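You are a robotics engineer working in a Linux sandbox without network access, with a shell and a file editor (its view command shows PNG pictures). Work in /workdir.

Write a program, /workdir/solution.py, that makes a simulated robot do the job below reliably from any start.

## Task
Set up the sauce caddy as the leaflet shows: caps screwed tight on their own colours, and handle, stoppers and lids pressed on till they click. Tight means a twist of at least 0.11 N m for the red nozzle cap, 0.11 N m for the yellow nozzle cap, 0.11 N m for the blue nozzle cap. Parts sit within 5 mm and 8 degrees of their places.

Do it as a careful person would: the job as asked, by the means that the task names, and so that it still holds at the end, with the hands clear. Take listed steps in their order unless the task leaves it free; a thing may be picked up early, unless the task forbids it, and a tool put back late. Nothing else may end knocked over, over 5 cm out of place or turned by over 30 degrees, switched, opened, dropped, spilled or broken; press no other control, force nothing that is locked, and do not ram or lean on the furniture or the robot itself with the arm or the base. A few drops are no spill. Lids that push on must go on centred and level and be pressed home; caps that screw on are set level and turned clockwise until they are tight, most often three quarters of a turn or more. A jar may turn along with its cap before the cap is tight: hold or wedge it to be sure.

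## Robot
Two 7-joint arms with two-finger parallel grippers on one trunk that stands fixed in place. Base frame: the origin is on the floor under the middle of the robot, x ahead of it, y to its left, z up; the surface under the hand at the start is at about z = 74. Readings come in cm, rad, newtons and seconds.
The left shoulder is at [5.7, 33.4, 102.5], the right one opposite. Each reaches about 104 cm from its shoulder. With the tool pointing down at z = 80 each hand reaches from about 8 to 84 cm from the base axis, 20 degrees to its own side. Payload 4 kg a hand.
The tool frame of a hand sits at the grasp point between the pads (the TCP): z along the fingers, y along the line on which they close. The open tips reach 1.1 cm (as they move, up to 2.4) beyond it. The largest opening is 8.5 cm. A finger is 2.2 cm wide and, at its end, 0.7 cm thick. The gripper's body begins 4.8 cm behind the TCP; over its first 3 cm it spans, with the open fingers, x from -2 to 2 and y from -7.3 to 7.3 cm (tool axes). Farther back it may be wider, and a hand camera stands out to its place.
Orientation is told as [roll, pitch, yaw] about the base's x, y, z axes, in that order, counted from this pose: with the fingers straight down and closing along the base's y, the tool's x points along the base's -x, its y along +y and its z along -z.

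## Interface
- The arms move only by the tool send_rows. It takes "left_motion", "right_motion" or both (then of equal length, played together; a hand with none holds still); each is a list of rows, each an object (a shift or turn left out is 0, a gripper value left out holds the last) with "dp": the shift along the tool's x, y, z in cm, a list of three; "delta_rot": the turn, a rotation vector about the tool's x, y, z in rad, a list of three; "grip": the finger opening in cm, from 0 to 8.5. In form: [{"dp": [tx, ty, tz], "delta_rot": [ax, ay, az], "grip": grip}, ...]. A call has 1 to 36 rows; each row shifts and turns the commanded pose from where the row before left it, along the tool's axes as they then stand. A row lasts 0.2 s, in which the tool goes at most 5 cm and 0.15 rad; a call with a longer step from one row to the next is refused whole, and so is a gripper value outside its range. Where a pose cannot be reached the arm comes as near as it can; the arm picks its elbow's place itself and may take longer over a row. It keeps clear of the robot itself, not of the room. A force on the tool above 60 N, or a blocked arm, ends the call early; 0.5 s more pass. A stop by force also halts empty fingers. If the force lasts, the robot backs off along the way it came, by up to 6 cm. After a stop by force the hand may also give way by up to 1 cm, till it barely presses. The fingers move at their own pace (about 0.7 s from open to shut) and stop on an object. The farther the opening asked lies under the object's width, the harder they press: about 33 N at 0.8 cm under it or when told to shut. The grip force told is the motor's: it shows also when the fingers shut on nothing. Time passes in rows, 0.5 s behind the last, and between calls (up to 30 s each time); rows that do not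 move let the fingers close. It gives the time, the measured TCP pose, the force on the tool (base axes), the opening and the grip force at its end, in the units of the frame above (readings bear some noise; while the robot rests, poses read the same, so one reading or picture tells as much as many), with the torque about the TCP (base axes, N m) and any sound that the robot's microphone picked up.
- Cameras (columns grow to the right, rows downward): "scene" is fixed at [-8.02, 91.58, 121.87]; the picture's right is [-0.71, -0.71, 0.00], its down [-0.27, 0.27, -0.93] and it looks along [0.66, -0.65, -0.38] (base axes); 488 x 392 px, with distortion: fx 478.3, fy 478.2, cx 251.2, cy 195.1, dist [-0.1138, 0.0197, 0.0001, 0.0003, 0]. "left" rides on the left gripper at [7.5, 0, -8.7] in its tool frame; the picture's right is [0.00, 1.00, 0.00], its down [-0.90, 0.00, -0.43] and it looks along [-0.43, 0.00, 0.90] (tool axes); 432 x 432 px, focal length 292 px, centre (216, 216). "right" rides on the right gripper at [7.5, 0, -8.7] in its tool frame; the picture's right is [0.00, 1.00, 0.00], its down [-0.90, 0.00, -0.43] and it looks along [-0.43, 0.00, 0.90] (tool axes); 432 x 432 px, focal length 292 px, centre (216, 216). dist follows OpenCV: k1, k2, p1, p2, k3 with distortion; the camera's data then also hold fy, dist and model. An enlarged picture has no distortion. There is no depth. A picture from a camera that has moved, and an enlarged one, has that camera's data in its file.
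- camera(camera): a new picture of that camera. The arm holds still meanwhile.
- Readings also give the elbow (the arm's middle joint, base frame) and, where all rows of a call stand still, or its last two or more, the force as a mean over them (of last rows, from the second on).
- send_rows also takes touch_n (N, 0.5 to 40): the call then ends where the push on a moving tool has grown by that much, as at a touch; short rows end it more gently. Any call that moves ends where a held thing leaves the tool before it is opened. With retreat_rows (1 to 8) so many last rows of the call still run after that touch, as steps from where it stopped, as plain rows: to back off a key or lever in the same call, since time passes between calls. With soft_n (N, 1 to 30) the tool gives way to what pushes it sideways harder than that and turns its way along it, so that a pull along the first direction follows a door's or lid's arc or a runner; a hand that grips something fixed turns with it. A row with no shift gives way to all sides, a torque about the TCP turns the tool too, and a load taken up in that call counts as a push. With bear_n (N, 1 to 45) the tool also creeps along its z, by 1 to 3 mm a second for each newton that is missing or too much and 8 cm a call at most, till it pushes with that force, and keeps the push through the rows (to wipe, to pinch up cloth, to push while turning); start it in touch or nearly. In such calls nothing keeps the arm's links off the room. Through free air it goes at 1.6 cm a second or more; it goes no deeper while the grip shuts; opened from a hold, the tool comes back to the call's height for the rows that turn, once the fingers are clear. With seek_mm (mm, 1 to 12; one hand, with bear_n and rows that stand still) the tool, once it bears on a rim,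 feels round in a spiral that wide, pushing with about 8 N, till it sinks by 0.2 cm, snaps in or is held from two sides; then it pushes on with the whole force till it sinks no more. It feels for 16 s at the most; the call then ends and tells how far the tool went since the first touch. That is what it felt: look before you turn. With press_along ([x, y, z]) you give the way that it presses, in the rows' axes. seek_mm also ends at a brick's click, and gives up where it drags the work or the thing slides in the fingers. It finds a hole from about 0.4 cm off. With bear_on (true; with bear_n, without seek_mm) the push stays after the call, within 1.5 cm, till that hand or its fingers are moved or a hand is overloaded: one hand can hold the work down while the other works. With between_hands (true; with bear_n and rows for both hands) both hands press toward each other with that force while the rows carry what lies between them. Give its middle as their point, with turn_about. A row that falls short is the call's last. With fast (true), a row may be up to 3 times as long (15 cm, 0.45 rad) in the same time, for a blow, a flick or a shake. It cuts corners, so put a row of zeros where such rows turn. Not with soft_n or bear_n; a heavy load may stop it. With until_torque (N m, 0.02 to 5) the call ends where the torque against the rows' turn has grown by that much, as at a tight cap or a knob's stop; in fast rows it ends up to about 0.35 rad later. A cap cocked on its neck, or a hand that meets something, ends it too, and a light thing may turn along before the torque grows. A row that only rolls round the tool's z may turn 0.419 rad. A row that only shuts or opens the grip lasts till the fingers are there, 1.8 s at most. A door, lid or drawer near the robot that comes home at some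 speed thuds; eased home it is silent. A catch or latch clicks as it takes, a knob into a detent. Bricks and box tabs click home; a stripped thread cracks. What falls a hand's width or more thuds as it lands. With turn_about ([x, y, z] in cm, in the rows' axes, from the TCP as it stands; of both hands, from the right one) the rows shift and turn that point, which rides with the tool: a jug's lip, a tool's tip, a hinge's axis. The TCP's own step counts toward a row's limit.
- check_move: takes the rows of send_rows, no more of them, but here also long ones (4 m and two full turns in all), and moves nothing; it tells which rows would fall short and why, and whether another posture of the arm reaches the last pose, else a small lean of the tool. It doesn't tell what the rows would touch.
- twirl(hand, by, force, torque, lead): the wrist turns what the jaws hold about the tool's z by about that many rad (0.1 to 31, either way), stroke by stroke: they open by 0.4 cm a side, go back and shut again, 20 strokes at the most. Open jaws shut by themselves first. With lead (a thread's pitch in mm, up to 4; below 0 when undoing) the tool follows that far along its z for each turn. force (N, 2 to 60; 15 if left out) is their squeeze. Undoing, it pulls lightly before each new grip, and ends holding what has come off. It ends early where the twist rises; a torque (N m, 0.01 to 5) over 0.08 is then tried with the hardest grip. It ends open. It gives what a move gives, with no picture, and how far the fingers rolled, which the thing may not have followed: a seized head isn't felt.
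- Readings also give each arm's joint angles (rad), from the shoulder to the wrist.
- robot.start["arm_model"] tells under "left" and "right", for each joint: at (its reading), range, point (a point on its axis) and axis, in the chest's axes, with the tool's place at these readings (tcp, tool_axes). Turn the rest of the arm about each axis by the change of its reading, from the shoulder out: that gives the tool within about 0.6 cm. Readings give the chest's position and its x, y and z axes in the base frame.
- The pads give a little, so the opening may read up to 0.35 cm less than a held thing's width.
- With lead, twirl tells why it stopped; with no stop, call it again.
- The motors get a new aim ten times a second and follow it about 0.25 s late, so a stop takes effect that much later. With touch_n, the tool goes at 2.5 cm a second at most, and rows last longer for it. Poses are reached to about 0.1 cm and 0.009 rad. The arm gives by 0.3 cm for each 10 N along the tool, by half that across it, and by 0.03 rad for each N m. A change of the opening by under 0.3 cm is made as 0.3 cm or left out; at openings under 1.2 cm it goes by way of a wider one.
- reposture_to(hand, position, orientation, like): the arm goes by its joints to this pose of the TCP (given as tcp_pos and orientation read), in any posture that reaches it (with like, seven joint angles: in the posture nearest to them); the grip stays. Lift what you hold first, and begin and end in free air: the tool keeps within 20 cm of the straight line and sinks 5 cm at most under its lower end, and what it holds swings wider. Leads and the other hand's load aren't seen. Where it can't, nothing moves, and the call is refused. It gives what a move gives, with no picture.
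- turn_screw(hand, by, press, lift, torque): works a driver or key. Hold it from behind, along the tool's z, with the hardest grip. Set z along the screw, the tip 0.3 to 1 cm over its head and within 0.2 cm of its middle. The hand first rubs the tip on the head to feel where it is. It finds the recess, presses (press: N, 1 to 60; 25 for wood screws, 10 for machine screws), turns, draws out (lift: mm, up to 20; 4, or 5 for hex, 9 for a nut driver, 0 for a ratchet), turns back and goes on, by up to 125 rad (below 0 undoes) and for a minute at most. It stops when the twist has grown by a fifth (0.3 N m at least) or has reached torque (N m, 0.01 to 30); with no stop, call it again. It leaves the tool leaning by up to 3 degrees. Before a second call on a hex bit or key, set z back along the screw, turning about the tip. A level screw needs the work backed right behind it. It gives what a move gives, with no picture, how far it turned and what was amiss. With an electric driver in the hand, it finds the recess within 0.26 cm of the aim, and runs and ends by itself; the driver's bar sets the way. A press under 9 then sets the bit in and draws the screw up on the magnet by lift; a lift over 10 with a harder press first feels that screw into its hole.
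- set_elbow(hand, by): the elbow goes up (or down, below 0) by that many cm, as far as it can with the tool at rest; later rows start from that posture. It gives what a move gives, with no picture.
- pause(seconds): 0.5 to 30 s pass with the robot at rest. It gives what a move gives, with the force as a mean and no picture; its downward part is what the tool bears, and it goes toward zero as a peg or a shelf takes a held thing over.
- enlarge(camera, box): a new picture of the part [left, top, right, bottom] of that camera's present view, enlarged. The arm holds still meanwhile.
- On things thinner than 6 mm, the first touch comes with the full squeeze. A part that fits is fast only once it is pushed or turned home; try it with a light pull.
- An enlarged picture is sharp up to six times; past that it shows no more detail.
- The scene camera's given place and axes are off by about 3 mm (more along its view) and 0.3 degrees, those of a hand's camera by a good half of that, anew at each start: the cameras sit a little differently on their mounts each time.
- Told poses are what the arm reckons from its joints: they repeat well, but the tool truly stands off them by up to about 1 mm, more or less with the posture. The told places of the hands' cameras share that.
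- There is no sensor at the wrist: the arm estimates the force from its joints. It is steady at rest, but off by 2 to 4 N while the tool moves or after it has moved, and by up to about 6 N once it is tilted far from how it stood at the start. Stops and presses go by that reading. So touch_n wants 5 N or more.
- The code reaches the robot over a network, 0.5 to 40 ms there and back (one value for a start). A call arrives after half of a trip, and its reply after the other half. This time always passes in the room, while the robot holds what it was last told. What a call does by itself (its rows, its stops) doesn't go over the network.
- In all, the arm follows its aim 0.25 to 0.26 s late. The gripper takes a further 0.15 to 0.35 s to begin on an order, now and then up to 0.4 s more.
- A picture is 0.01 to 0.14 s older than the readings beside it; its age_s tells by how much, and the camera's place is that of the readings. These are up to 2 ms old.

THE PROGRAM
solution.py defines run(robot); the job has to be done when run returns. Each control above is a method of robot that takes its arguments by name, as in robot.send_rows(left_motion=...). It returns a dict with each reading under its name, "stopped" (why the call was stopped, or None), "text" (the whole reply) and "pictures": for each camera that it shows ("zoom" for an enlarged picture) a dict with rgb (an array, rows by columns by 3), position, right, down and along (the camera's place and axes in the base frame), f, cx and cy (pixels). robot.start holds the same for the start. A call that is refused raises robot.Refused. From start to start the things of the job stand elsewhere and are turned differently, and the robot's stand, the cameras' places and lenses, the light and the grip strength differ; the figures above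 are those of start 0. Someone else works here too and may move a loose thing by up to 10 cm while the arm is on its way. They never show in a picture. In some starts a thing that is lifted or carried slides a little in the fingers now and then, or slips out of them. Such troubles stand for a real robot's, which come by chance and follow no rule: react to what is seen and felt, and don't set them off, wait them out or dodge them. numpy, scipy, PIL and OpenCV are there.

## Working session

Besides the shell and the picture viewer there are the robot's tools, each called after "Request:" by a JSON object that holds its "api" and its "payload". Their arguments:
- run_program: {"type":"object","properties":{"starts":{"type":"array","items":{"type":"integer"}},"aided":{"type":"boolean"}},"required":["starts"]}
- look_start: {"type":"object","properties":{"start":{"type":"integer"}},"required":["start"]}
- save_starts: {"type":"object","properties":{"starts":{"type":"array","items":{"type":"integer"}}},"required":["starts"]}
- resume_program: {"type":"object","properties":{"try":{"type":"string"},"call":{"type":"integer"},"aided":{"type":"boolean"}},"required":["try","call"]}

Start 0 reads:
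time_s: 0.0
left_tcp_pos: [47.93, 25.66, 102.04]
left_orientation: [0.0, 0.0, 0.002]
left_force: [0.0, 0.0, 0.0]
left_torque: [0.0, 0.0, 0.0]
left_gripper_width: 8.53
left_finger_force: 0.0
left_joint angles: [-0.609, 0.681, -1.395, 1.55, 0.672, 1.475, 2.33]
left_elbow: [26.71, 48.81, 135.6]
right_tcp_pos: [43.67, -14.36, 104.85]
right_orientation: [-0.002, 0.0, 0.0]
right_force: [0.0, 0.0, 0.0]
right_torque: [0.0, 0.0, 0.0]
right_gripper_width: 8.53
right_finger_force: 0.0
right_joint angles: [-0.023, 0.349, -0.677, 1.508, 0.222, 1.363, 2.471]
right_elbow: [20.02, -34.0, 142.19]
chest position: [0.0, -0.02, 102.48]
chest axes: [[1.0, 0.0003, 0.0], [-0.0003, 1.0, 0.0], [0.0, 0.0, 1.0]]
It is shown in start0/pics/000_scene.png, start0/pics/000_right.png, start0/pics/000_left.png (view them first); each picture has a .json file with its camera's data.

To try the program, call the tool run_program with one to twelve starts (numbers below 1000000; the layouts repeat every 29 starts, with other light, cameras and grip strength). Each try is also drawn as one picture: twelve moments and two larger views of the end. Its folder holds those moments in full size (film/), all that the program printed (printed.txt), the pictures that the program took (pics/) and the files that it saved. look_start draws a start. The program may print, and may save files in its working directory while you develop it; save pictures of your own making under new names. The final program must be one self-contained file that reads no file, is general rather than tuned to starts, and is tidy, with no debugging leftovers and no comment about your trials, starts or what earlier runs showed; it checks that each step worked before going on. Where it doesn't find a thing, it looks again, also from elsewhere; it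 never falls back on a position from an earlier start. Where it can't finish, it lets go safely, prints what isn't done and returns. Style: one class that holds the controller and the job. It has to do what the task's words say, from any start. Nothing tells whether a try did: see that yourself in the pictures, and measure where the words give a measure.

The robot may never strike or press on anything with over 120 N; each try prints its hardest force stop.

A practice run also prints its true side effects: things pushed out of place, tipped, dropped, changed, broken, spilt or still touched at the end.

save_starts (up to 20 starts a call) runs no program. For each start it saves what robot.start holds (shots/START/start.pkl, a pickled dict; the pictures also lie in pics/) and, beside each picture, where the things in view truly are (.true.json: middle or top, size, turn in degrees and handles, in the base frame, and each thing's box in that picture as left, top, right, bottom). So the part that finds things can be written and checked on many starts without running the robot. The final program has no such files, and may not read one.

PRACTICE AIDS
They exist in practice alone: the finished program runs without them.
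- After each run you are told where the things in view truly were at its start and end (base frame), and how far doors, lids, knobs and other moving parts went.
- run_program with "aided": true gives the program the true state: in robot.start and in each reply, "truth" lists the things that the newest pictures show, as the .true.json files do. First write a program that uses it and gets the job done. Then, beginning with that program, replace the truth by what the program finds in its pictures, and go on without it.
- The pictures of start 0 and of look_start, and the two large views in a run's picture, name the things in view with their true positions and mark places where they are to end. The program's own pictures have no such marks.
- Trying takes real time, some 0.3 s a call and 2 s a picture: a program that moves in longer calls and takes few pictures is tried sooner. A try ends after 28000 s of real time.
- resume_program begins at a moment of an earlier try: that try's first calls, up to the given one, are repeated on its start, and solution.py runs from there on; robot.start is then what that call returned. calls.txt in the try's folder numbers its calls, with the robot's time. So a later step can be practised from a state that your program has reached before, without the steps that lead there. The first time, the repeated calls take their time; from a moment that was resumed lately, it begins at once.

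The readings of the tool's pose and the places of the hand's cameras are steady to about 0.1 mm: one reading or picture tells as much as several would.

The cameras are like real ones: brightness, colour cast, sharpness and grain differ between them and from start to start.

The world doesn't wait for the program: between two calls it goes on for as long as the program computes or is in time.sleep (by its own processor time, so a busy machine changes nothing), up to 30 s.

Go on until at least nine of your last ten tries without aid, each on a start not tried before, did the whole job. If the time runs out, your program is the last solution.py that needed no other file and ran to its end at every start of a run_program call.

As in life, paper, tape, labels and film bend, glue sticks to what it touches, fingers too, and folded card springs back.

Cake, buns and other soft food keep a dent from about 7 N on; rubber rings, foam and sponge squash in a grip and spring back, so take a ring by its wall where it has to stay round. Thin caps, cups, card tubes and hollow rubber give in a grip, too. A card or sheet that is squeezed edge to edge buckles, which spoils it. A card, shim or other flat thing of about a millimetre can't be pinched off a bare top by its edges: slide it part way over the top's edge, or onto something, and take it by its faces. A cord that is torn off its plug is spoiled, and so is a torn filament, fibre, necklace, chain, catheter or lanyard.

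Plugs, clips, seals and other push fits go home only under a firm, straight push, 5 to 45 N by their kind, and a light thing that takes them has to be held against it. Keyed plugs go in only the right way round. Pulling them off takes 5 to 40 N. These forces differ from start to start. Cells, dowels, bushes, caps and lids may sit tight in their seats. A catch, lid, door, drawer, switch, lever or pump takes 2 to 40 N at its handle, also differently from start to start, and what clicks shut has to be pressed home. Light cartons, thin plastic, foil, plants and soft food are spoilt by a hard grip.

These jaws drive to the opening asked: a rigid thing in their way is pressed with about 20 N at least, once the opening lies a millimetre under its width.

```bash
cd /workdir; ls -laR . | head -50; cat start0/pics/*.json; nproc; free -g; python3 -V
```

```text
.:
total 16
drwxr-xr-x  4 agent agent 4096 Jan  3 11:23 .
drwxr-xr-x 22 root  root  4096 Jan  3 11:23 ..
drwxr-xr-x  2 agent agent 4096 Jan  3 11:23 pics
drwxr-xr-x  3 agent agent 4096 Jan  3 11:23 start0

./pics:
total 8
drwxr-xr-x 2 agent agent 4096 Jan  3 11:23 .
drwxr-xr-x 4 agent agent 4096 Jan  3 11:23 ..

./start0:
total 12
drwxr-xr-x 3 agent agent 4096 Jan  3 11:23 .
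drwxr-xr-x 4 agent agent 4096 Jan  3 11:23 ..
drwxr-xr-x 2 agent agent 4096 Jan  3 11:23 pics

./start0/pics:
total 868
drwxr-xr-x 2 agent agent   4096 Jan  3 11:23 .
drwxr-xr-x 3 agent agent   4096 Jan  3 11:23 ..
-rw-r--r-- 1 agent agent    193 Jan  1  1970 000_left.json
-rw-r--r-- 1 agent agent 289027 Jan  1  1970 000_left.png
-rw-r--r-- 1 agent agent    194 Jan  1  1970 000_right.json
-rw-r--r-- 1 agent agent 269079 Jan  1  1970 000_right.png
-rw-r--r-- 1 agent agent    272 Jan  1  1970 000_scene.json
-rw-r--r-- 1 agent agent 303855 Jan  1  1970 000_scene.png
{"position": [40.49, 25.71, 110.69], "right": [-0.0021, 1.0, -0.0002], "down": [0.9018, 0.0019, 0.4323], "along": [0.4323, 0.0007, -0.9018], "f": 292.0, "cx": 216.0, "cy": 216.0, "age_s": 0.05}{"position": [36.2, -14.33, 113.66], "right": [-0.0012, 1.0, -0.001], "down": [0.9023, 0.0015, 0.4311], "along": [0.4311, -0.0004, -0.9023], "f": 292.0, "cx": 216.0, "cy": 216.0, "age_s": 0.029}{"position": [-8.02, 91.58, 121.87], "right": [-0.7051, -0.7091, 0.0], "down": [-0.2695, 0.268, -0.925], "along": [0.6559, -0.6522, -0.3801], "f": 478.3, "cx": 251.2, "cy": 195.1, "fy": 478.2, "dist": [-0.1138, 0.0197, 0.0001, 0.0003, 0], "model": "radial", "age_s": 0.09}2
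               total        used        free      shared  buff/cache   available
Mem:               3           0           3           0           0           3
Swap:              0           0           0
Python 3.13.15
```

View /workdir/start0/pics/000_scene.png

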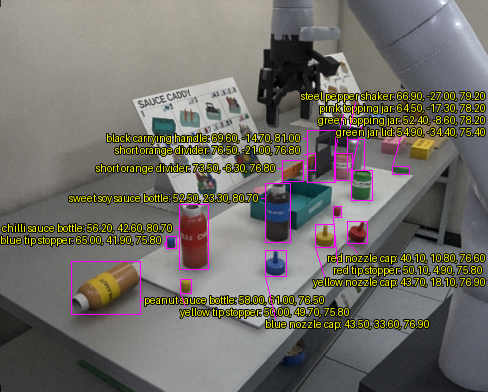

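View /workdir/start0/pics/000_right.png

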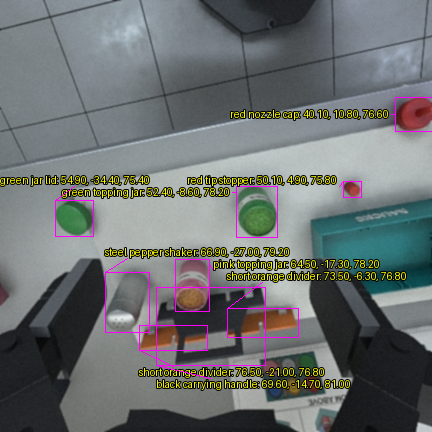

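View /workdir/start0/pics/000_left.png

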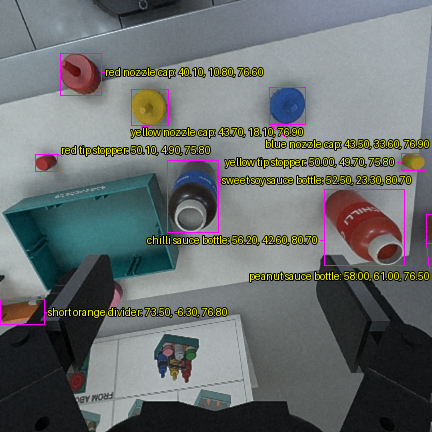

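Request:
{"api": "save_starts", "payload": {"starts": [0,1,2,3,4,5,6,7,8,9,10,11,12,13,14,15,16,17,18,19]}}

```text
shots/0: start.pkl, pics/000_scene.true.json, pics/000_right.true.json, pics/000_left.true.json
shots/1: start.pkl, pics/000_scene.true.json, pics/000_right.true.json, pics/000_left.true.json
shots/2: start.pkl, pics/000_scene.true.json, pics/000_right.true.json, pics/000_left.true.json
shots/3: start.pkl, pics/000_scene.true.json, pics/000_right.true.json, pics/000_left.true.json
shots/4: start.pkl, pics/000_scene.true.json, pics/000_right.true.json, pics/000_left.true.json
shots/5: start.pkl, pics/000_scene.true.json, pics/000_right.true.json, pics/000_left.true.json
shots/6: start.pkl, pics/000_scene.true.json, pics/000_right.true.json, pics/000_left.true.json
shots/7: start.pkl, pics/000_scene.true.json, pics/000_right.true.json, pics/000_left.true.json
shots/8: start.pkl, pics/000_scene.true.json, pics/000_right.true.json, pics/000_left.true.json
shots/9: start.pkl, pics/000_scene.true.json, pics/000_right.true.json, pics/000_left.true.json
shots/10: start.pkl, pics/000_scene.true.json, pics/000_right.true.json, pics/000_left.true.json
shots/11: start.pkl, pics/000_scene.true.json, pics/000_right.true.json, pics/000_left.true.json
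shots/12: start.pkl, pics/000_scene.true.json, pics/000_right.true.json, pics/000_left.true.json
shots/13: start.pkl, pics/000_scene.true.json, pics/000_right.true.json, pics/000_left.true.json
shots/14: start.pkl, pics/000_scene.true.json, pics/000_right.true.json, pics/000_left.true.json
shots/15: start.pkl, pics/000_scene.true.json, pics/000_right.true.json, pics/000_left.true.json
shots/16: start.pkl, pics/000_scene.true.json, pics/000_right.true.json, pics/000_left.true.json
shots/17: start.pkl, pics/000_scene.true.json, pics/000_right.true.json, pics/000_left.true.json
shots/18: start.pkl, pics/000_scene.true.json, pics/000_right.true.json, pics/000_left.true.json
shots/19: start.pkl, pics/000_scene.true.json, pics/000_right.true.json, pics/000_left.true.json
```

```bash
cd /workdir; cat > solution.py <<'EOF'
import numpy as np, pickle
from PIL import Image
def run(robot):
    s = robot.start
    for k,v in s.items():
        if k!='pictures': print(k, v)
    print([m for m in dir(robot)])
    r = robot.enlarge(camera='scene', box=[125,70,305,210])
    print(r['text'])
    print({k:v for k,v in r.items() if k not in('pictures','text')})
    r = robot.enlarge(camera='scene', box=[130,75,210,155])
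    r = robot.enlarge(camera='scene', box=[190,70,270,150])
    r = robot.enlarge(camera='scene', box=[160,130,240,210])
    r = robot.enlarge(camera='scene', box=[220,110,300,190])
    r = robot.enlarge(camera='scene', box=[290,45,390,145])
    r = robot.enlarge(camera='scene', box=[270,110,420,230])
EOF
```

```text
(no output)
```

Request:
{"api": "run_program", "payload": {"starts": [0], "aided": true}}

```text
start 0: the program ran to its end; ended at 0 s after 7 calls; force stops 0; side effects: none; picture: runs/002_start0/film.png
truly, at the start (base frame, cm): short orange divider middle [73.5, -6.3, 76.8], turned -78.0 degrees; short orange divider middle [76.5, -21.0, 76.8], turned -78.0 degrees; chilli sauce bottle middle [56.2, 42.6, 80.7], turned 176.0 degrees; peanut sauce bottle middle [58.0, 61.0, 76.5], turned 12.0 degrees; sweet soy sauce bottle middle [52.5, 23.3, 80.7], turned -32.0 degrees; green topping jar middle [52.4, -8.6, 78.2], turned -112.0 degrees; pink topping jar middle [64.5, -17.3, 78.2], turned -157.0 degrees; steel pepper shaker middle [66.9, -27.0, 79.2], turned 90.0 degrees; black carrying handle middle [69.6, -14.7, 81.0], turned -78.0 degrees; red nozzle cap middle [40.1, 10.8, 76.6], turned -121.0 degrees; red tip stopper middle [50.1, 4.9, 75.8], turned -8.0 degrees; yellow nozzle cap middle [43.7, 18.1, 76.9], turned 10.0 degrees; yellow tip stopper middle [50.0, 49.7, 75.8], turned 8.0 degrees; blue nozzle cap middle [43.5, 33.6, 76.9], turned 74.0 degrees; blue tip stopper middle [65.0, 41.9, 75.8], turned -81.0 degrees; green jar lid middle [54.9, -34.4, 75.4], turned -40.0 degrees
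truly, at the end (base frame, cm): short orange divider middle [73.5, -6.3, 76.8], turned -78.0 degrees; short orange divider middle [76.5, -21.0, 76.8], turned -78.0 degrees; chilli sauce bottle middle [56.2, 42.6, 80.7], turned 176.0 degrees; peanut sauce bottle middle [58.0, 61.0, 76.5], turned 12.0 degrees; sweet soy sauce bottle middle [52.5, 23.3, 80.7], turned -32.0 degrees; green topping jar middle [52.4, -8.6, 78.2], turned -112.0 degrees; pink topping jar middle [64.5, -17.3, 78.2], turned -157.0 degrees; steel pepper shaker middle [66.9, -27.0, 79.2], turned 90.0 degrees; black carrying handle middle [69.6, -14.7, 81.0], turned -78.0 degrees; red nozzle cap middle [40.1, 10.8, 76.6], turned -121.0 degrees; red tip stopper middle [50.1, 4.9, 75.8], turned -8.0 degrees; yellow nozzle cap middle [43.7, 18.1, 76.9], turned 10.0 degrees; yellow tip stopper middle [50.0, 49.7, 75.8], turned 8.0 degrees; blue nozzle cap middle [43.5, 33.6, 76.9], turned 74.0 degrees; blue tip stopper middle [65.0, 41.9, 75.8], turned -81.0 degrees; green jar lid middle [54.9, -34.4, 75.4], turned -40.0 degrees
_static_attributes__', '__str__', '__subclasshook__', '__weakref__', '_answer', '_n', 'start']
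2.67 times; it has an f, cx and cy of its own
{'stopped': None, '2.67 times; it has an f, cx and cy of its own': '', 'truth': [{'name': 'short orange divider', 'centre': [73.5, -6.3, 76.8], 'size': [11.4, 0.4, 4.0], 'yaw': -78.0, 'tilt': 0, 'foot_top_z': [74.8, 78.8]}, {'name': 'short orange divider', 'centre': [76.5, -21.0, 76.8], 'size': [11.4, 0.4, 4.0], 'yaw': -78.0, 'tilt': 0, 'foot_top_z': [74.8, 78.8]}, {'name': 'chilli sauce bottle', 'centre': [56.2, 42.6, 80.7], 'size': [5.0, 5.0, 11.9], 'yaw': 176.0, 'tilt': 0, 'foot_top_z': [74.8, 86.7]}, {'name': 'peanut sauce bottle', 'centre': [58.0, 61.0, 76.5], 'size': [5.0, 5.0, 11.9], 'yaw': 12.0, 'tilt': 90, 'foot_top_z': [73.1, 79.8]}, {'name': 'sweet soy sauce bottle', 'centre': [52.5, 23.3, 80.7], 'size': [5.0, 5.0, 11.9], 'yaw': -32.0, 'tilt': 0, 'foot_top_z': [74.8, 86.7]}, {'name': 'green topping jar', 'centre': [52.4, -8.6, 78.2], 'size': [4.9, 4.9, 6.8], 'yaw': -112.0, 'tilt': 0, 'foot_top_z': [74.8, 81.6]}, {'name': 'pink topping jar', 'centre': [64.5, -17.3, 78.2], 'size': [4.9, 4.9, 6.8], 'yaw': -157.0, 'tilt': 0, 'foot_top_z': [74.8, 81.6]}, {'name': 'steel pepper shaker', 'centre': [66.9, -27.0, 79.2], 'size': [4.6, 4.6, 8.8], 'yaw': 90.0, 'tilt': 0, 'foot_top_z': [74.8, 83.6]}, {'name': 'black carrying handle', 'centre': [69.6, -14.7, 81.0], 'size': [17.4, 0.6, 12.4], 'yaw': -78.0, 'tilt': 0, 'foot_top_z': [74.8, 87.2], 'handles': [[69.6, -14.7, 86.4]]}, {'name': 'red nozzle cap', 'centre': [40.1, 10.8, 76.6], 'size': [3.8, 3.8, 4.2], 'yaw': -121.0, 'tilt': 18, 'foot_top_z': [73.7, 79.4]}, {'name': 'red tip stopper', 'centre': [50.1, 4.9, 75.8], 'size': [1.7, 1.7, 2.0], 'yaw': -8.0, 'tilt': 0, 'foot_top_z': [74.8, 76.8]}, {'name': 'yellow nozzle cap', 'centre': [43.7, 18.1, 76.9], 'size': [3.8, 3.8, 4.2],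 'yaw': 10.0, 'tilt': 0, 'foot_top_z': [74.8, 79.0]}, {'name': 'yellow tip stopper', 'centre': [50.0, 49.7, 75.8], 'size': [1.7, 1.7, 2.0], 'yaw': 8.0, 'tilt': 0, 'foot_top_z': [74.8, 76.8]}, {'name': 'blue nozzle cap', 'centre': [43.5, 33.6, 76.9], 'size': [3.8, 3.8, 4.2], 'yaw': 74.0, 'tilt': 0, 'foot_top_z': [74.8, 79.0]}, {'name': 'blue tip stopper', 'centre': [65.0, 41.9, 75.8], 'size': [1.7, 1.7, 2.0], 'yaw': -81.0, 'tilt': 0, 'foot_top_z': [74.8, 76.8]}, {'name': 'green jar lid', 'centre': [54.9, -34.4, 75.4], 'size': [5.1, 5.1, 1.6], 'yaw': -40.0, 'tilt': 15, 'foot_top_z': [73.7, 77.1]}]}
```

```bash
cd /workdir; ls -R runs/002_start0; cat runs/002_start0/printed.txt | cut -c1-3000; cat runs/002_start0/calls.txt
```

```text
runs/002_start0:
calls.txt
film
film.png
pics
printed.txt
solution.py

runs/002_start0/film:
00_0s.png
01_0s.png
02_0s.png
03_0s.png
04_0s.png
05_0s.png
06_0s.png
07_0s.png
08_0s.png
09_0s.png
10_0s.png
11_0s.png

runs/002_start0/pics:
000_left.json
000_left.png
000_right.json
000_right.png
000_scene.json
000_scene.png
001_zoom.json
001_zoom.png
002_zoom.json
002_zoom.png
003_zoom.json
003_zoom.png
004_zoom.json
004_zoom.png
005_zoom.json
005_zoom.png
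006_zoom.json
006_zoom.png
007_zoom.json
007_zoom.png
stopped None
text time_s: 0.0
left_tcp_pos: [47.93, 25.66, 102.04]
left_orientation: [0.0, 0.0, 0.002]
left_force: [0.0, 0.0, 0.0]
left_torque: [0.0, 0.0, 0.0]
left_gripper_width: 8.53
left_finger_force: 0.0
left_joint angles: [-0.609, 0.681, -1.395, 1.55, 0.672, 1.475, 2.33]
left_elbow: [26.71, 48.81, 135.6]
right_tcp_pos: [43.67, -14.36, 104.85]
right_orientation: [-0.002, 0.0, 0.0]
right_force: [0.0, 0.0, 0.0]
right_torque: [0.0, 0.0, 0.0]
right_gripper_width: 8.53
right_finger_force: 0.0
right_joint angles: [-0.023, 0.349, -0.677, 1.508, 0.222, 1.363, 2.471]
right_elbow: [20.02, -34.0, 142.19]
chest position: [0.0, -0.02, 102.48]
chest axes: [[1.0, 0.0003, 0.0], [-0.0003, 1.0, 0.0], [0.0, 0.0, 1.0]]
time_s 0.0
left_tcp_pos [47.93, 25.66, 102.04]
left_orientation [0.0, 0.0, 0.002]
left_force [0.0, 0.0, 0.0]
left_torque [0.0, 0.0, 0.0]
left_gripper_width 8.53
left_finger_force 0.0
left_joint angles [-0.609, 0.681, -1.395, 1.55, 0.672, 1.475, 2.33]
left_elbow [26.71, 48.81, 135.6]
right_tcp_pos [43.67, -14.36, 104.85]
right_orientation [-0.002, 0.0, 0.0]
right_force [0.0, 0.0, 0.0]
right_torque [0.0, 0.0, 0.0]
right_gripper_width 8.53
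right_finger_force 0.0
right_joint angles [-0.023, 0.349, -0.677, 1.508, 0.222, 1.363, 2.471]
right_elbow [20.02, -34.0, 142.19]
chest position [0.0, -0.02, 102.48]
chest axes [[1.0, 0.0003, 0.0], [-0.0003, 1.0, 0.0], [0.0, 0.0, 1.0]]
truth [{'name': 'short orange divider', 'centre': [73.5, -6.3, 76.8], 'size': [11.4, 0.4, 4.0], 'yaw': -78.0, 'tilt': 0, 'foot_top_z': [74.8, 78.8]}, {'name': 'short orange divider', 'centre': [76.5, -21.0, 76.8], 'size': [11.4, 0.4, 4.0], 'yaw': -78.0, 'tilt': 0, 'foot_top_z': [74.8, 78.8]}, {'name': 'chilli sauce bottle', 'centre': [56.2, 42.6, 80.7], 'size': [5.0, 5.0, 11.9], 'yaw': 176.0, 'tilt': 0, 'foot_top_z': [74.8, 86.7]}, {'name': 'peanut sauce bottle', 'centre': [58.0, 61.0, 76.5], 'size': [5.0, 5.0, 11.9], 'yaw': 12.0, 'tilt': 90, 'foot_top_z': [73.1, 79.8]}, {'name': 'sweet soy sauce bottle', 'centre': [52.5, 23.3, 80.7], 'size': [5.0, 5.0, 11.9], 'yaw': -32.0, 'tilt': 0, 'foot_top_z': [74.8, 86.7]}, {'name': 'green topping jar', 'centre': [52.4, -8.6, 78.2], 'size': [4.9, 4.9, 6.8], 'yaw': -112.0, 'tilt': 0, 'foot_top_z': [74.8, 81.6]}, {'name': 'pink topping jar', 'centre': [64.5, -17.3, 78.2], 'size': [4.9, 4.9, 6.8], 'yaw': -157.0, 'tilt': 0, 'foot_top_z': [74.8, 81.6]}, {'name': 'steel pepper shaker', 'centre': [66.9, -27.0, 79.2], 'size': [4.6, 4.6, 8.8], 'yaw': 90.0, 'tilt': 0, 'foot_top_z': [74.8, 83.6]}, {'name': 'black carrying handle', 'centre': [69.6, -14.7, 81.0], 'size': [17.4, 0.6, 12.4], 'yaw': -78.0, 'tilt': 0, 'foot_top_z': [74.8, 87.2], 'handles': [[69.6, -14.7, 86.4]]}, {'name': 'red nozzle cap', 'centre': [40.1, 10.8, 76.6], 'size': [3.8, 3.8, 4.2], 'yaw': -121.0, 'tilt': 18, 'foot_top_z': [73.7, 79.4]}, {'name': 'red tip stopper', 'centre': [50.1, 4.9, 75.8], 'size': [1.7, 1.7, 2.0], 'yaw': -8.0, 'tilt': 0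, 'foot_top_z': [74.8, 76.8]}, {'name': 'yellow nozzle cap', 'centre': [43.7, 18.1, 76.9], 'size': [3.8, 3.8, 4.2], 'yaw': 10.0, 'tilt': 0, 'foot_top_z': [74.8, 79.0]}, {'name': 'yellow tip stopper', 'centre': [50.0, 49.7, 75.8], 'size': [1.7, 1.7, 2.0], 'yaw': 8.0, 'tilt': 0, 'foot_top_z': [74.8, 76.8]}, {'name': 'blue nozzle cap', 'centre': [43.5, 33.6, 76.9], 'size': [3.8, 3.8, 4.2], 'yaw': 74.0, 'tilt': 0, 'foot_top_z': [74.8, 79.0]}, {'name': 'blue tip stopper', 'centre': [65.0, 41.9, 75.8], 'size': [1.7, 1.7, 2.0], 'yaw': -81.0, 'tilt': 0, 'foot_top_z': [74.8, 76.8]}, {'name': 'green jar lid', 'centre': [54.9, -34.4, 75.4], 'size': [5.1, 5.1, 1.6], 'yaw': -40.0, 'tilt': 15, 'foot_top_z': [73.7, 77.1]}]
arm_model {'left': {'at': [-0.60929, 0.68068, -1.39417, 1.55055, 0.67213, 1.47515, 2.32949], 'range': [[-3.05433, 3.05433], [-2.19911, 2.19911], [-3.05433, 3.05433], [0.03491, 2.53073], [-3.05433, 3.05433], [-2.04204, 2.04204], [-3.05433, 3.05433]], 'point': [[6.0, 33.0, -12.84], [5.69, 33.44, 0.0], [16.19, 41.54, 16.35], [26.71, 48.75, 33.09], [40.66, 33.33, 31.51], [47.91, 25.68, 30.51], [47.91, 25.66, 13.76]], 'axis': [[0.0, 0.0, -1.0], [-0.5723, 0.8201, 0.0], [0.5161, 0.3602, 0.7771], [0.5268, 0.5819, -0.6196], [0.6857, -0.7217, -0.0948], [0.725, 0.6887, 0.0004], [0.0008, -0.0001, -1.0]], 'slides': [False, False, False, False, False, False, False], 'tcp': [47.92, 25.66, -0.44], 'tool_axes': [[-1.0, -0.001, -0.0008], [-0.001, 1.0, -0.0001], [0.0008, -0.0001, -1.0]]}, 'right': {'at': [-0.02199, 0.34872, -0.67684, 1.50814, 0.22113, 1.3631, 2.47086], 'range': [[-3.05433, 3.05433], [-2.19911, 2.19911], [-3.05433, 3.05433], [0.03491, 2.53073], [-3.05433, 3.05433], [-2.04204, 2.04204], [-3.05433, 3.05433]], 'point': [[6.0, -33.0, -12.84], [5.99, -33.54, 0.0], [13.16, -34.33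, 19.77], [19.98, -33.99, 39.68], [35.59, -20.8, 35.5], [43.69, -14.34, 33.31], [43.68, -14.35, 16.56]], 'axis': [[0.0, 0.0, 1.0], [0.022, 0.9998, 0.0], [-0.3416, 0.0075, -0.9398], [-0.5713, 0.7923, 0.214], [-0.7662, -0.6084, 0.207], [-0.6219, 0.7831, -0.0007], [0.0002, 0.001, 1.0]], 'slides': [False, False, False, False, False, False, False], 'tcp': [43.68, -14.36, 2.36], 'tool_axes': [[-1.0, -0.0004, 0.0002], [-0.0004, 1.0, -0.001], [-0.0002, -0.001, -1.0]]}}
['Refused', '__class__', '__copy__', '__deepcopy__', '__delattr__', '__dict__', '__dir__', '__doc__', '__eq__', '__firstlineno__', '__format__', '__ge__', '__getattr__', '__getattribute__', '__getstate__', '__gt__', '__hash__', '__init__', '__init_subclass__', '__le__', '__lt__', '__module__', '__ne__', '__new__', '__reduce__', '__reduce_ex__', '__repr__', '__setattr__', '__sizeof__', '__static_attributes__', '__str__', '__subclasshook__', '__weakref__', '_answer', '_n', 'start']
2.67 times; it has an f, cx and cy of its own
{'stopped': None, '2.67 times; it has an f, cx and cy of its own': '', 'truth': [{'name': 'short orange divider', 'centre': [73.5, -6.3, 76.8], 'size': [11.4, 0.4, 4.0], 'yaw': -78.0, 'tilt': 0, 'foot_top_z': [74.8, 78.8]}, {'name': 'short orange divider', 'centre': [76.5, -21.0, 76.8], 'size': [11.4, 0.4, 4.0], 'yaw': -78.0, 'tilt': 0, 'foot_top_z': [74.8, 78.8]}, {'name': 'chilli sauce bottle', 'centre': [56.2, 42.6, 80.7], 'size': [5.0, 5.0, 11.9], 'yaw': 176.0, 'tilt': 0, 'foot_top_z': [74.8, 86.7]}, {'name': 'peanut sauce bottle', 'centre': [58.0, 61.0, 76.5], 'size': [5.0, 5.0, 11.9], 'yaw': 12.0, 'tilt': 90, 'foot_top_z': [73.1, 79.8]}, {'name': 'sweet soy sauce bottle', 'centre': [52.5, 23.3, 80.7], 'size': [5.0, 5.0, 11.9], 'yaw': -32.0, 'tilt': 0, 'foot_top_z': [74.8, 86.7]}, {'name':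 'green topping jar', 'centre': [52.4, -8.6, 78.2], 'size': [4.9, 4.9, 6.8], 'yaw': -112.0, 'tilt': 0, 'foot_top_z': [74.8, 81.6]}, {'name': 'pink topping jar', 'centre': [64.5, -17.3, 78.2], 'size': [4.9, 4.9, 6.8], 'yaw': -157.0, 'tilt': 0, 'foot_top_z': [74.8, 81.6]}, {'name': 'steel pepper shaker', 'centre': [66.9, -27.0, 79.2], 'size': [4.6, 4.6, 8.8], 'yaw': 90.0, 'tilt': 0, 'foot_top_z': [74.8, 83.6]}, {'name': 'black carrying handle', 'centre': [69.6, -14.7, 81.0], 'size': [17.4, 0.6, 12.4], 'yaw': -78.0, 'tilt': 0, 'foot_top_z': [74.8, 87.2], 'handles': [[69.6, -14.7, 86.4]]}, {'name': 'red nozzle cap', 'centre': [40.1, 10.8, 76.6], 'size': [3.8, 3.8, 4.2], 'yaw': -121.0, 'tilt': 18, 'foot_top_z': [73.7, 79.4]}, {'name': 'red tip stopper', 'centre': [50.1, 4.9, 75.8], 'size': [1.7, 1.7, 2.0], 'yaw': -8.0, 'tilt': 0, 'foot_top_z': [74.8, 76.8]}, {'name': 'yellow nozzle cap', 'centre': [43.7, 18.1, 76.9], 'size': [3.8, 3.8, 4.2], 'yaw': 10.0, 'tilt': 0, 'foot_top_z': [74.8, 79.0]}, {'name': 'yellow tip stopper', 'centre': [50.0, 49.7, 75.8], 'size': [1.7, 1.7, 2.0], 'yaw': 8.0, 'tilt': 0, 'foot_top_z': [74.8, 76.8]}, {'name': 'blue nozzle cap', 'centre': [43.5, 33.6, 76.9], 'size': [3.8, 3.8, 4.2], 'yaw': 74.0, 'tilt': 0, 'foot_top_z': [74.8, 79.0]}, {'name': 'blue tip stopper', 'centre': [65.0, 41.9, 75.8], 'size': [1.7, 1.7, 2.0], 'yaw': -81.0, 'tilt': 0, 'foot_top_z': [74.8, 76.8]}, {'name': 'green jar lid', 'centre': [54.9, -34.4, 75.4], 'size': [5.1, 5.1, 1.6], 'yaw': -40.0, 'tilt': 15, 'foot_top_z': [73.7, 77.1]}]}
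1 0.0 s enlarge
2 0.1 s enlarge
3 0.1 s enlarge
4 0.1 s enlarge
5 0.1 s enlarge
6 0.1 s enlarge
7 0.2 s enlarge
```

View /workdir/runs/002_start0/pics/001_zoom.png

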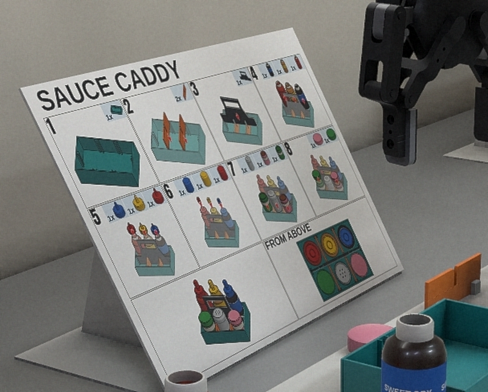

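View /workdir/runs/002_start0/pics/007_zoom.png

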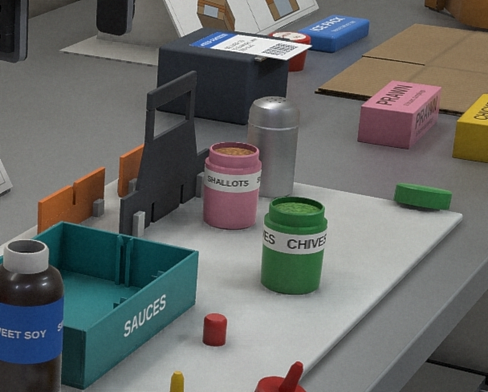

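View /workdir/runs/002_start0/film.png

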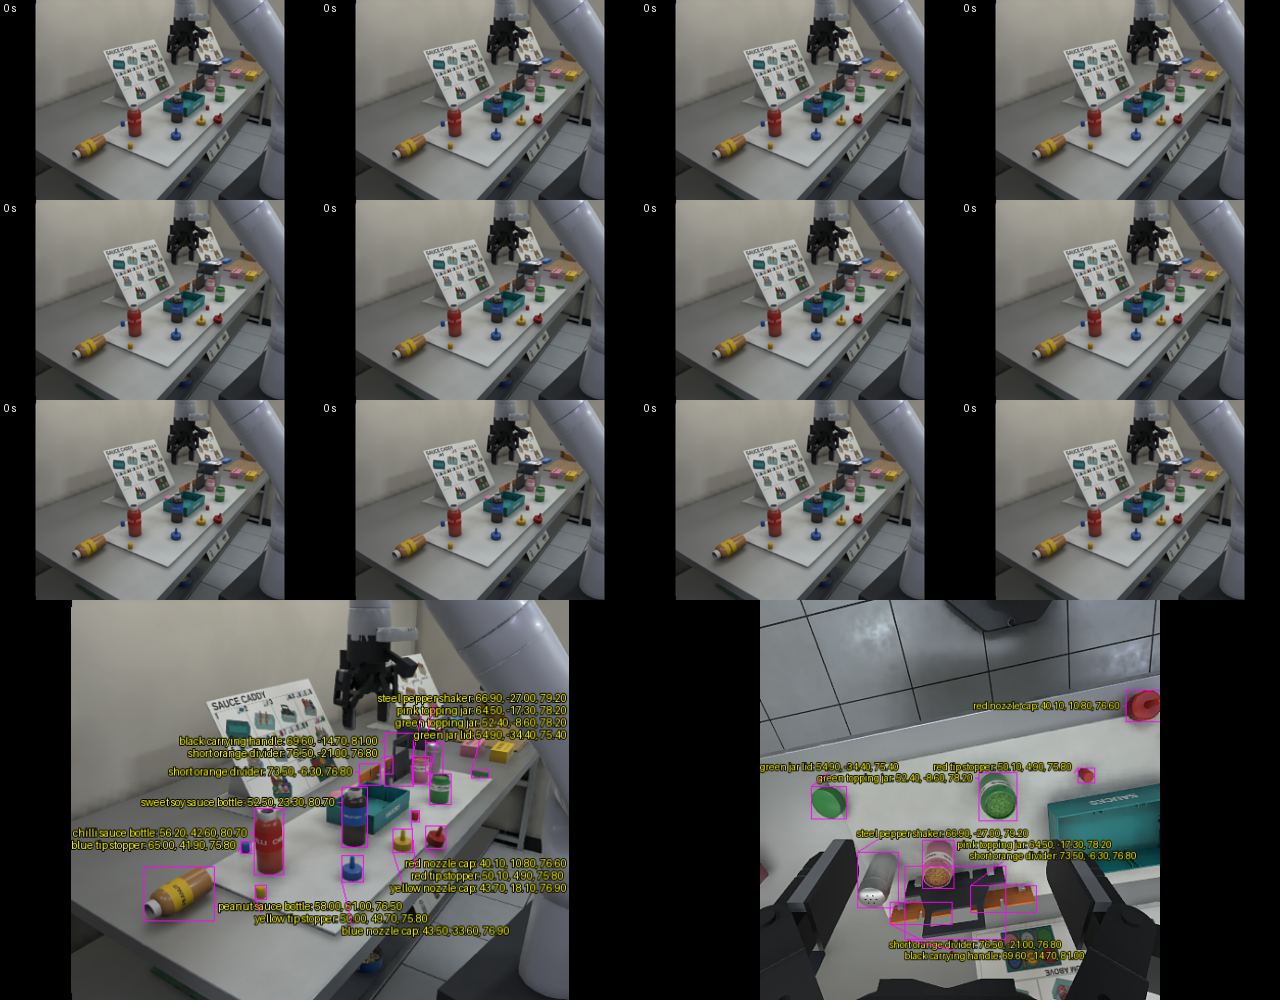

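```bash
cd /workdir; cat > /tmp/m.py <<'EOF'
import json, glob, pickle
from PIL import Image
import numpy as np
for k in range(2):
    W=Image.new('RGB',(488*4,392*3))
    for i in range(10):
        s=k*10+i
        d=pickle.load(open(f'shots/{s}/start.pkl','rb'))
        W.paste(Image.fromarray(d['pictures']['scene']['rgb']),((i%4)*488,(i//4)*392))
    W.save(f'/tmp/scenes{k}.png')
for s in range(20):
    d=pickle.load(open(f'shots/{s}/start.pkl','rb'))
    print('start',s,d['left_tcp_pos'],d['right_tcp_pos'],d['chest position'],d['pictures']['scene']['position'])
    seen={}
    for c in ('scene','left','right'):
        t=json.load(open(f'shots/{s}/pics/000_{c}.true.json'))
        if s==0 and c=='scene': print(t)
EOF
python3 /tmp/m.py
```

```text
start 0 [47.93, 25.66, 102.04] [43.67, -14.36, 104.85] [0.0, -0.02, 102.48] [ -8.02  91.58 121.87]
{'time_s': 0.0, 'things': [{'name': 'short orange divider', 'centre': [73.5, -6.3, 76.8], 'size': [11.4, 0.4, 4.0], 'yaw': -78.0, 'tilt': 0, 'foot_top_z': [74.8, 78.8], 'box': [282, 160, 303, 181]}, {'name': 'short orange divider', 'centre': [76.5, -21.0, 76.8], 'size': [11.4, 0.4, 4.0], 'yaw': -78.0, 'tilt': 0, 'foot_top_z': [74.8, 78.8], 'box': [307, 153, 315, 170]}, {'name': 'chilli sauce bottle', 'centre': [56.2, 42.6, 80.7], 'size': [5.0, 5.0, 11.9], 'yaw': 176.0, 'tilt': 0, 'foot_top_z': [74.8, 86.7], 'box': [179, 204, 208, 269]}, {'name': 'peanut sauce bottle', 'centre': [58.0, 61.0, 76.5], 'size': [5.0, 5.0, 11.9], 'yaw': 12.0, 'tilt': 90, 'foot_top_z': [73.1, 79.8], 'box': [71, 261, 140, 314]}, {'name': 'sweet soy sauce bottle', 'centre': [52.5, 23.3, 80.7], 'size': [5.0, 5.0, 11.9], 'yaw': -32.0, 'tilt': 0, 'foot_top_z': [74.8, 86.7], 'box': [265, 183, 290, 242]}, {'name': 'green topping jar', 'centre': [52.4, -8.6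, 78.2], 'size': [4.9, 4.9, 6.8], 'yaw': -112.0, 'tilt': 0, 'foot_top_z': [74.8, 81.6], 'box': [351, 170, 372, 200]}, {'name': 'pink topping jar', 'centre': [64.5, -17.3, 78.2], 'size': [4.9, 4.9, 6.8], 'yaw': -157.0, 'tilt': 0, 'foot_top_z': [74.8, 81.6], 'box': [334, 153, 352, 180]}, {'name': 'steel pepper shaker', 'centre': [66.9, -27.0, 79.2], 'size': [4.6, 4.6, 8.8], 'yaw': 90.0, 'tilt': 0, 'foot_top_z': [74.8, 83.6], 'box': [347, 139, 364, 170]}, {'name': 'black carrying handle', 'centre': [69.6, -14.7, 81.0], 'size': [17.4, 0.6, 12.4], 'yaw': -78.0, 'tilt': 0, 'foot_top_z': [74.8, 87.2], 'handles': [[69.6, -14.7, 86.4]], 'box': [307, 130, 335, 182]}, {'name': 'red nozzle cap', 'centre': [40.1, 10.8, 76.6], 'size': [3.8, 3.8, 4.2], 'yaw': -121.0, 'tilt': 18, 'foot_top_z': [73.7, 79.4], 'box': [347, 221, 367, 243]}, {'name': 'red tip stopper', 'centre': [50.1, 4.9, 75.8], 'size': [1.7, 1.7, 2.0], 'yaw': -8.0, 'tilt': 0, 'foot_top_z': [74.8, 76.8], 'box': [333, 206, 341, 217]}, {'name': 'yellow nozzle cap', 'centre': [43.7, 18.1, 76.9], 'size': [3.8, 3.8, 4.2], 'yaw': 10.0, 'tilt': 0, 'foot_top_z': [74.8, 79.0], 'box': [315, 224, 334, 247]}, {'name': 'yellow tip stopper', 'centre': [50.0, 49.7, 75.8], 'size': [1.7, 1.7, 2.0], 'yaw': 8.0, 'tilt': 0, 'foot_top_z': [74.8, 76.8], 'box': [180, 279, 191, 293]}, {'name': 'blue nozzle cap', 'centre': [43.5, 33.6, 76.9], 'size': [3.8, 3.8, 4.2], 'yaw': 74.0, 'tilt': 0, 'foot_top_z': [74.8, 79.0], 'box': [265, 250, 286, 276]}, {'name': 'blue tip stopper', 'centre': [65.0, 41.9, 75.8], 'size': [1.7, 1.7, 2.0], 'yaw': -81.0, 'tilt': 0, 'foot_top_z': [74.8, 76.8], 'box': [166, 236, 176, 248]}, {'name': 'green jar lid', 'centre': [54.9, -34.4, 75.4], 'size': [5.1, 5.1, 1.6], 'yaw': -40.0, 'tilt': 15, 'foot_top_z': [73.7, 77.1], 'box':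 [392, 166, 409, 174]}]}
start 1 [46.41, 42.14, 103.31] [37.59, 0.65, 110.16] [0.02, -0.01, 102.48] [ -4.13  84.58 128.69]
start 2 [43.33, 15.33, 106.01] [30.03, -58.01, 107.48] [-0.01, 0.01, 102.5] [  9.76  83.57 114.03]
start 3 [47.48, 26.44, 107.02] [44.66, -10.79, 107.62] [0.01, 0.0, 102.47] [-11.26  90.26 114.13]
start 4 [49.27, 22.79, 99.38] [51.33, -17.76, 100.98] [-0.01, 0.01, 102.49] [ -7.34 113.69 136.7 ]
start 5 [49.3, 22.9, 105.83] [44.44, -12.17, 103.77] [0.01, 0.01, 102.47] [ 12.8   87.47 114.77]
start 6 [44.24, 12.56, 104.56] [41.65, -19.47, 108.21] [0.01, -0.01, 102.48] [ 27.52 -95.56 120.33]
start 7 [51.62, 17.11, 104.03] [49.28, -22.88, 99.74] [-0.02, 0.0, 102.49] [ -2.42  79.1  116.61]
start 8 [51.48, 17.35, 103.92] [42.06, -18.53, 108.23] [-0.0, 0.0, 102.48] [ 32.9   92.36 117.88]
start 9 [44.73, 10.53, 107.19] [43.46, -32.57, 108.71] [-0.02, -0.0, 102.48] [ 18.91  75.69 120.57]
start 10 [50.13, 20.98, 101.59] [49.76, -21.88, 105.96] [0.0, -0.0, 102.48] [ 35.24  89.6  118.08]
start 11 [50.67, 19.76, 102.63] [52.12, -15.27, 101.68] [0.01, -0.0, 102.5] [ 54.78 -90.76 117.69]
start 12 [43.74, 14.36, 109.65] [48.95, -23.55, 105.27] [0.01, -0.01, 102.48] [  3.27  76.81 111.36]
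start 13 [49.8, 21.73, 100.94] [48.21, -25.07, 107.91] [0.0, 0.0, 102.48] [ 12.67  79.65 125.08]
start 14 [48.0, 25.55, 101.26] [50.84, -18.99, 100.71] [-0.0, -0.01, 102.48] [ 19.36 -84.62 119.1 ]
start 15 [51.96, 16.13, 99.25] [47.13, -27.09, 107.71] [-0.01, 0.02, 102.47] [  32.71 -101.39  115.37]
start 16 [43.82, 14.06, 104.55] [53.59, -32.49, 99.91] [-0.0, 0.0, 102.46] [ 29.39  89.01 119.61]
start 17 [51.67, 16.91, 100.7] [51.96, -15.99, 99.3] [-0.02, -0.01, 102.49] [ 17.13  88.47 108.26]
start 18 [42.99, 16.26, 105.73] [47.4, -26.65, 103.65] [-0.01, -0.02, 102.48] [ 10.08 -95.25 129.88]
start 19 [44.39, 12.21, 106.0] [47.5, -26.66, 100.4] [-0.01, -0.0, 102.47] [ 11.81  72.69 129.68]
```

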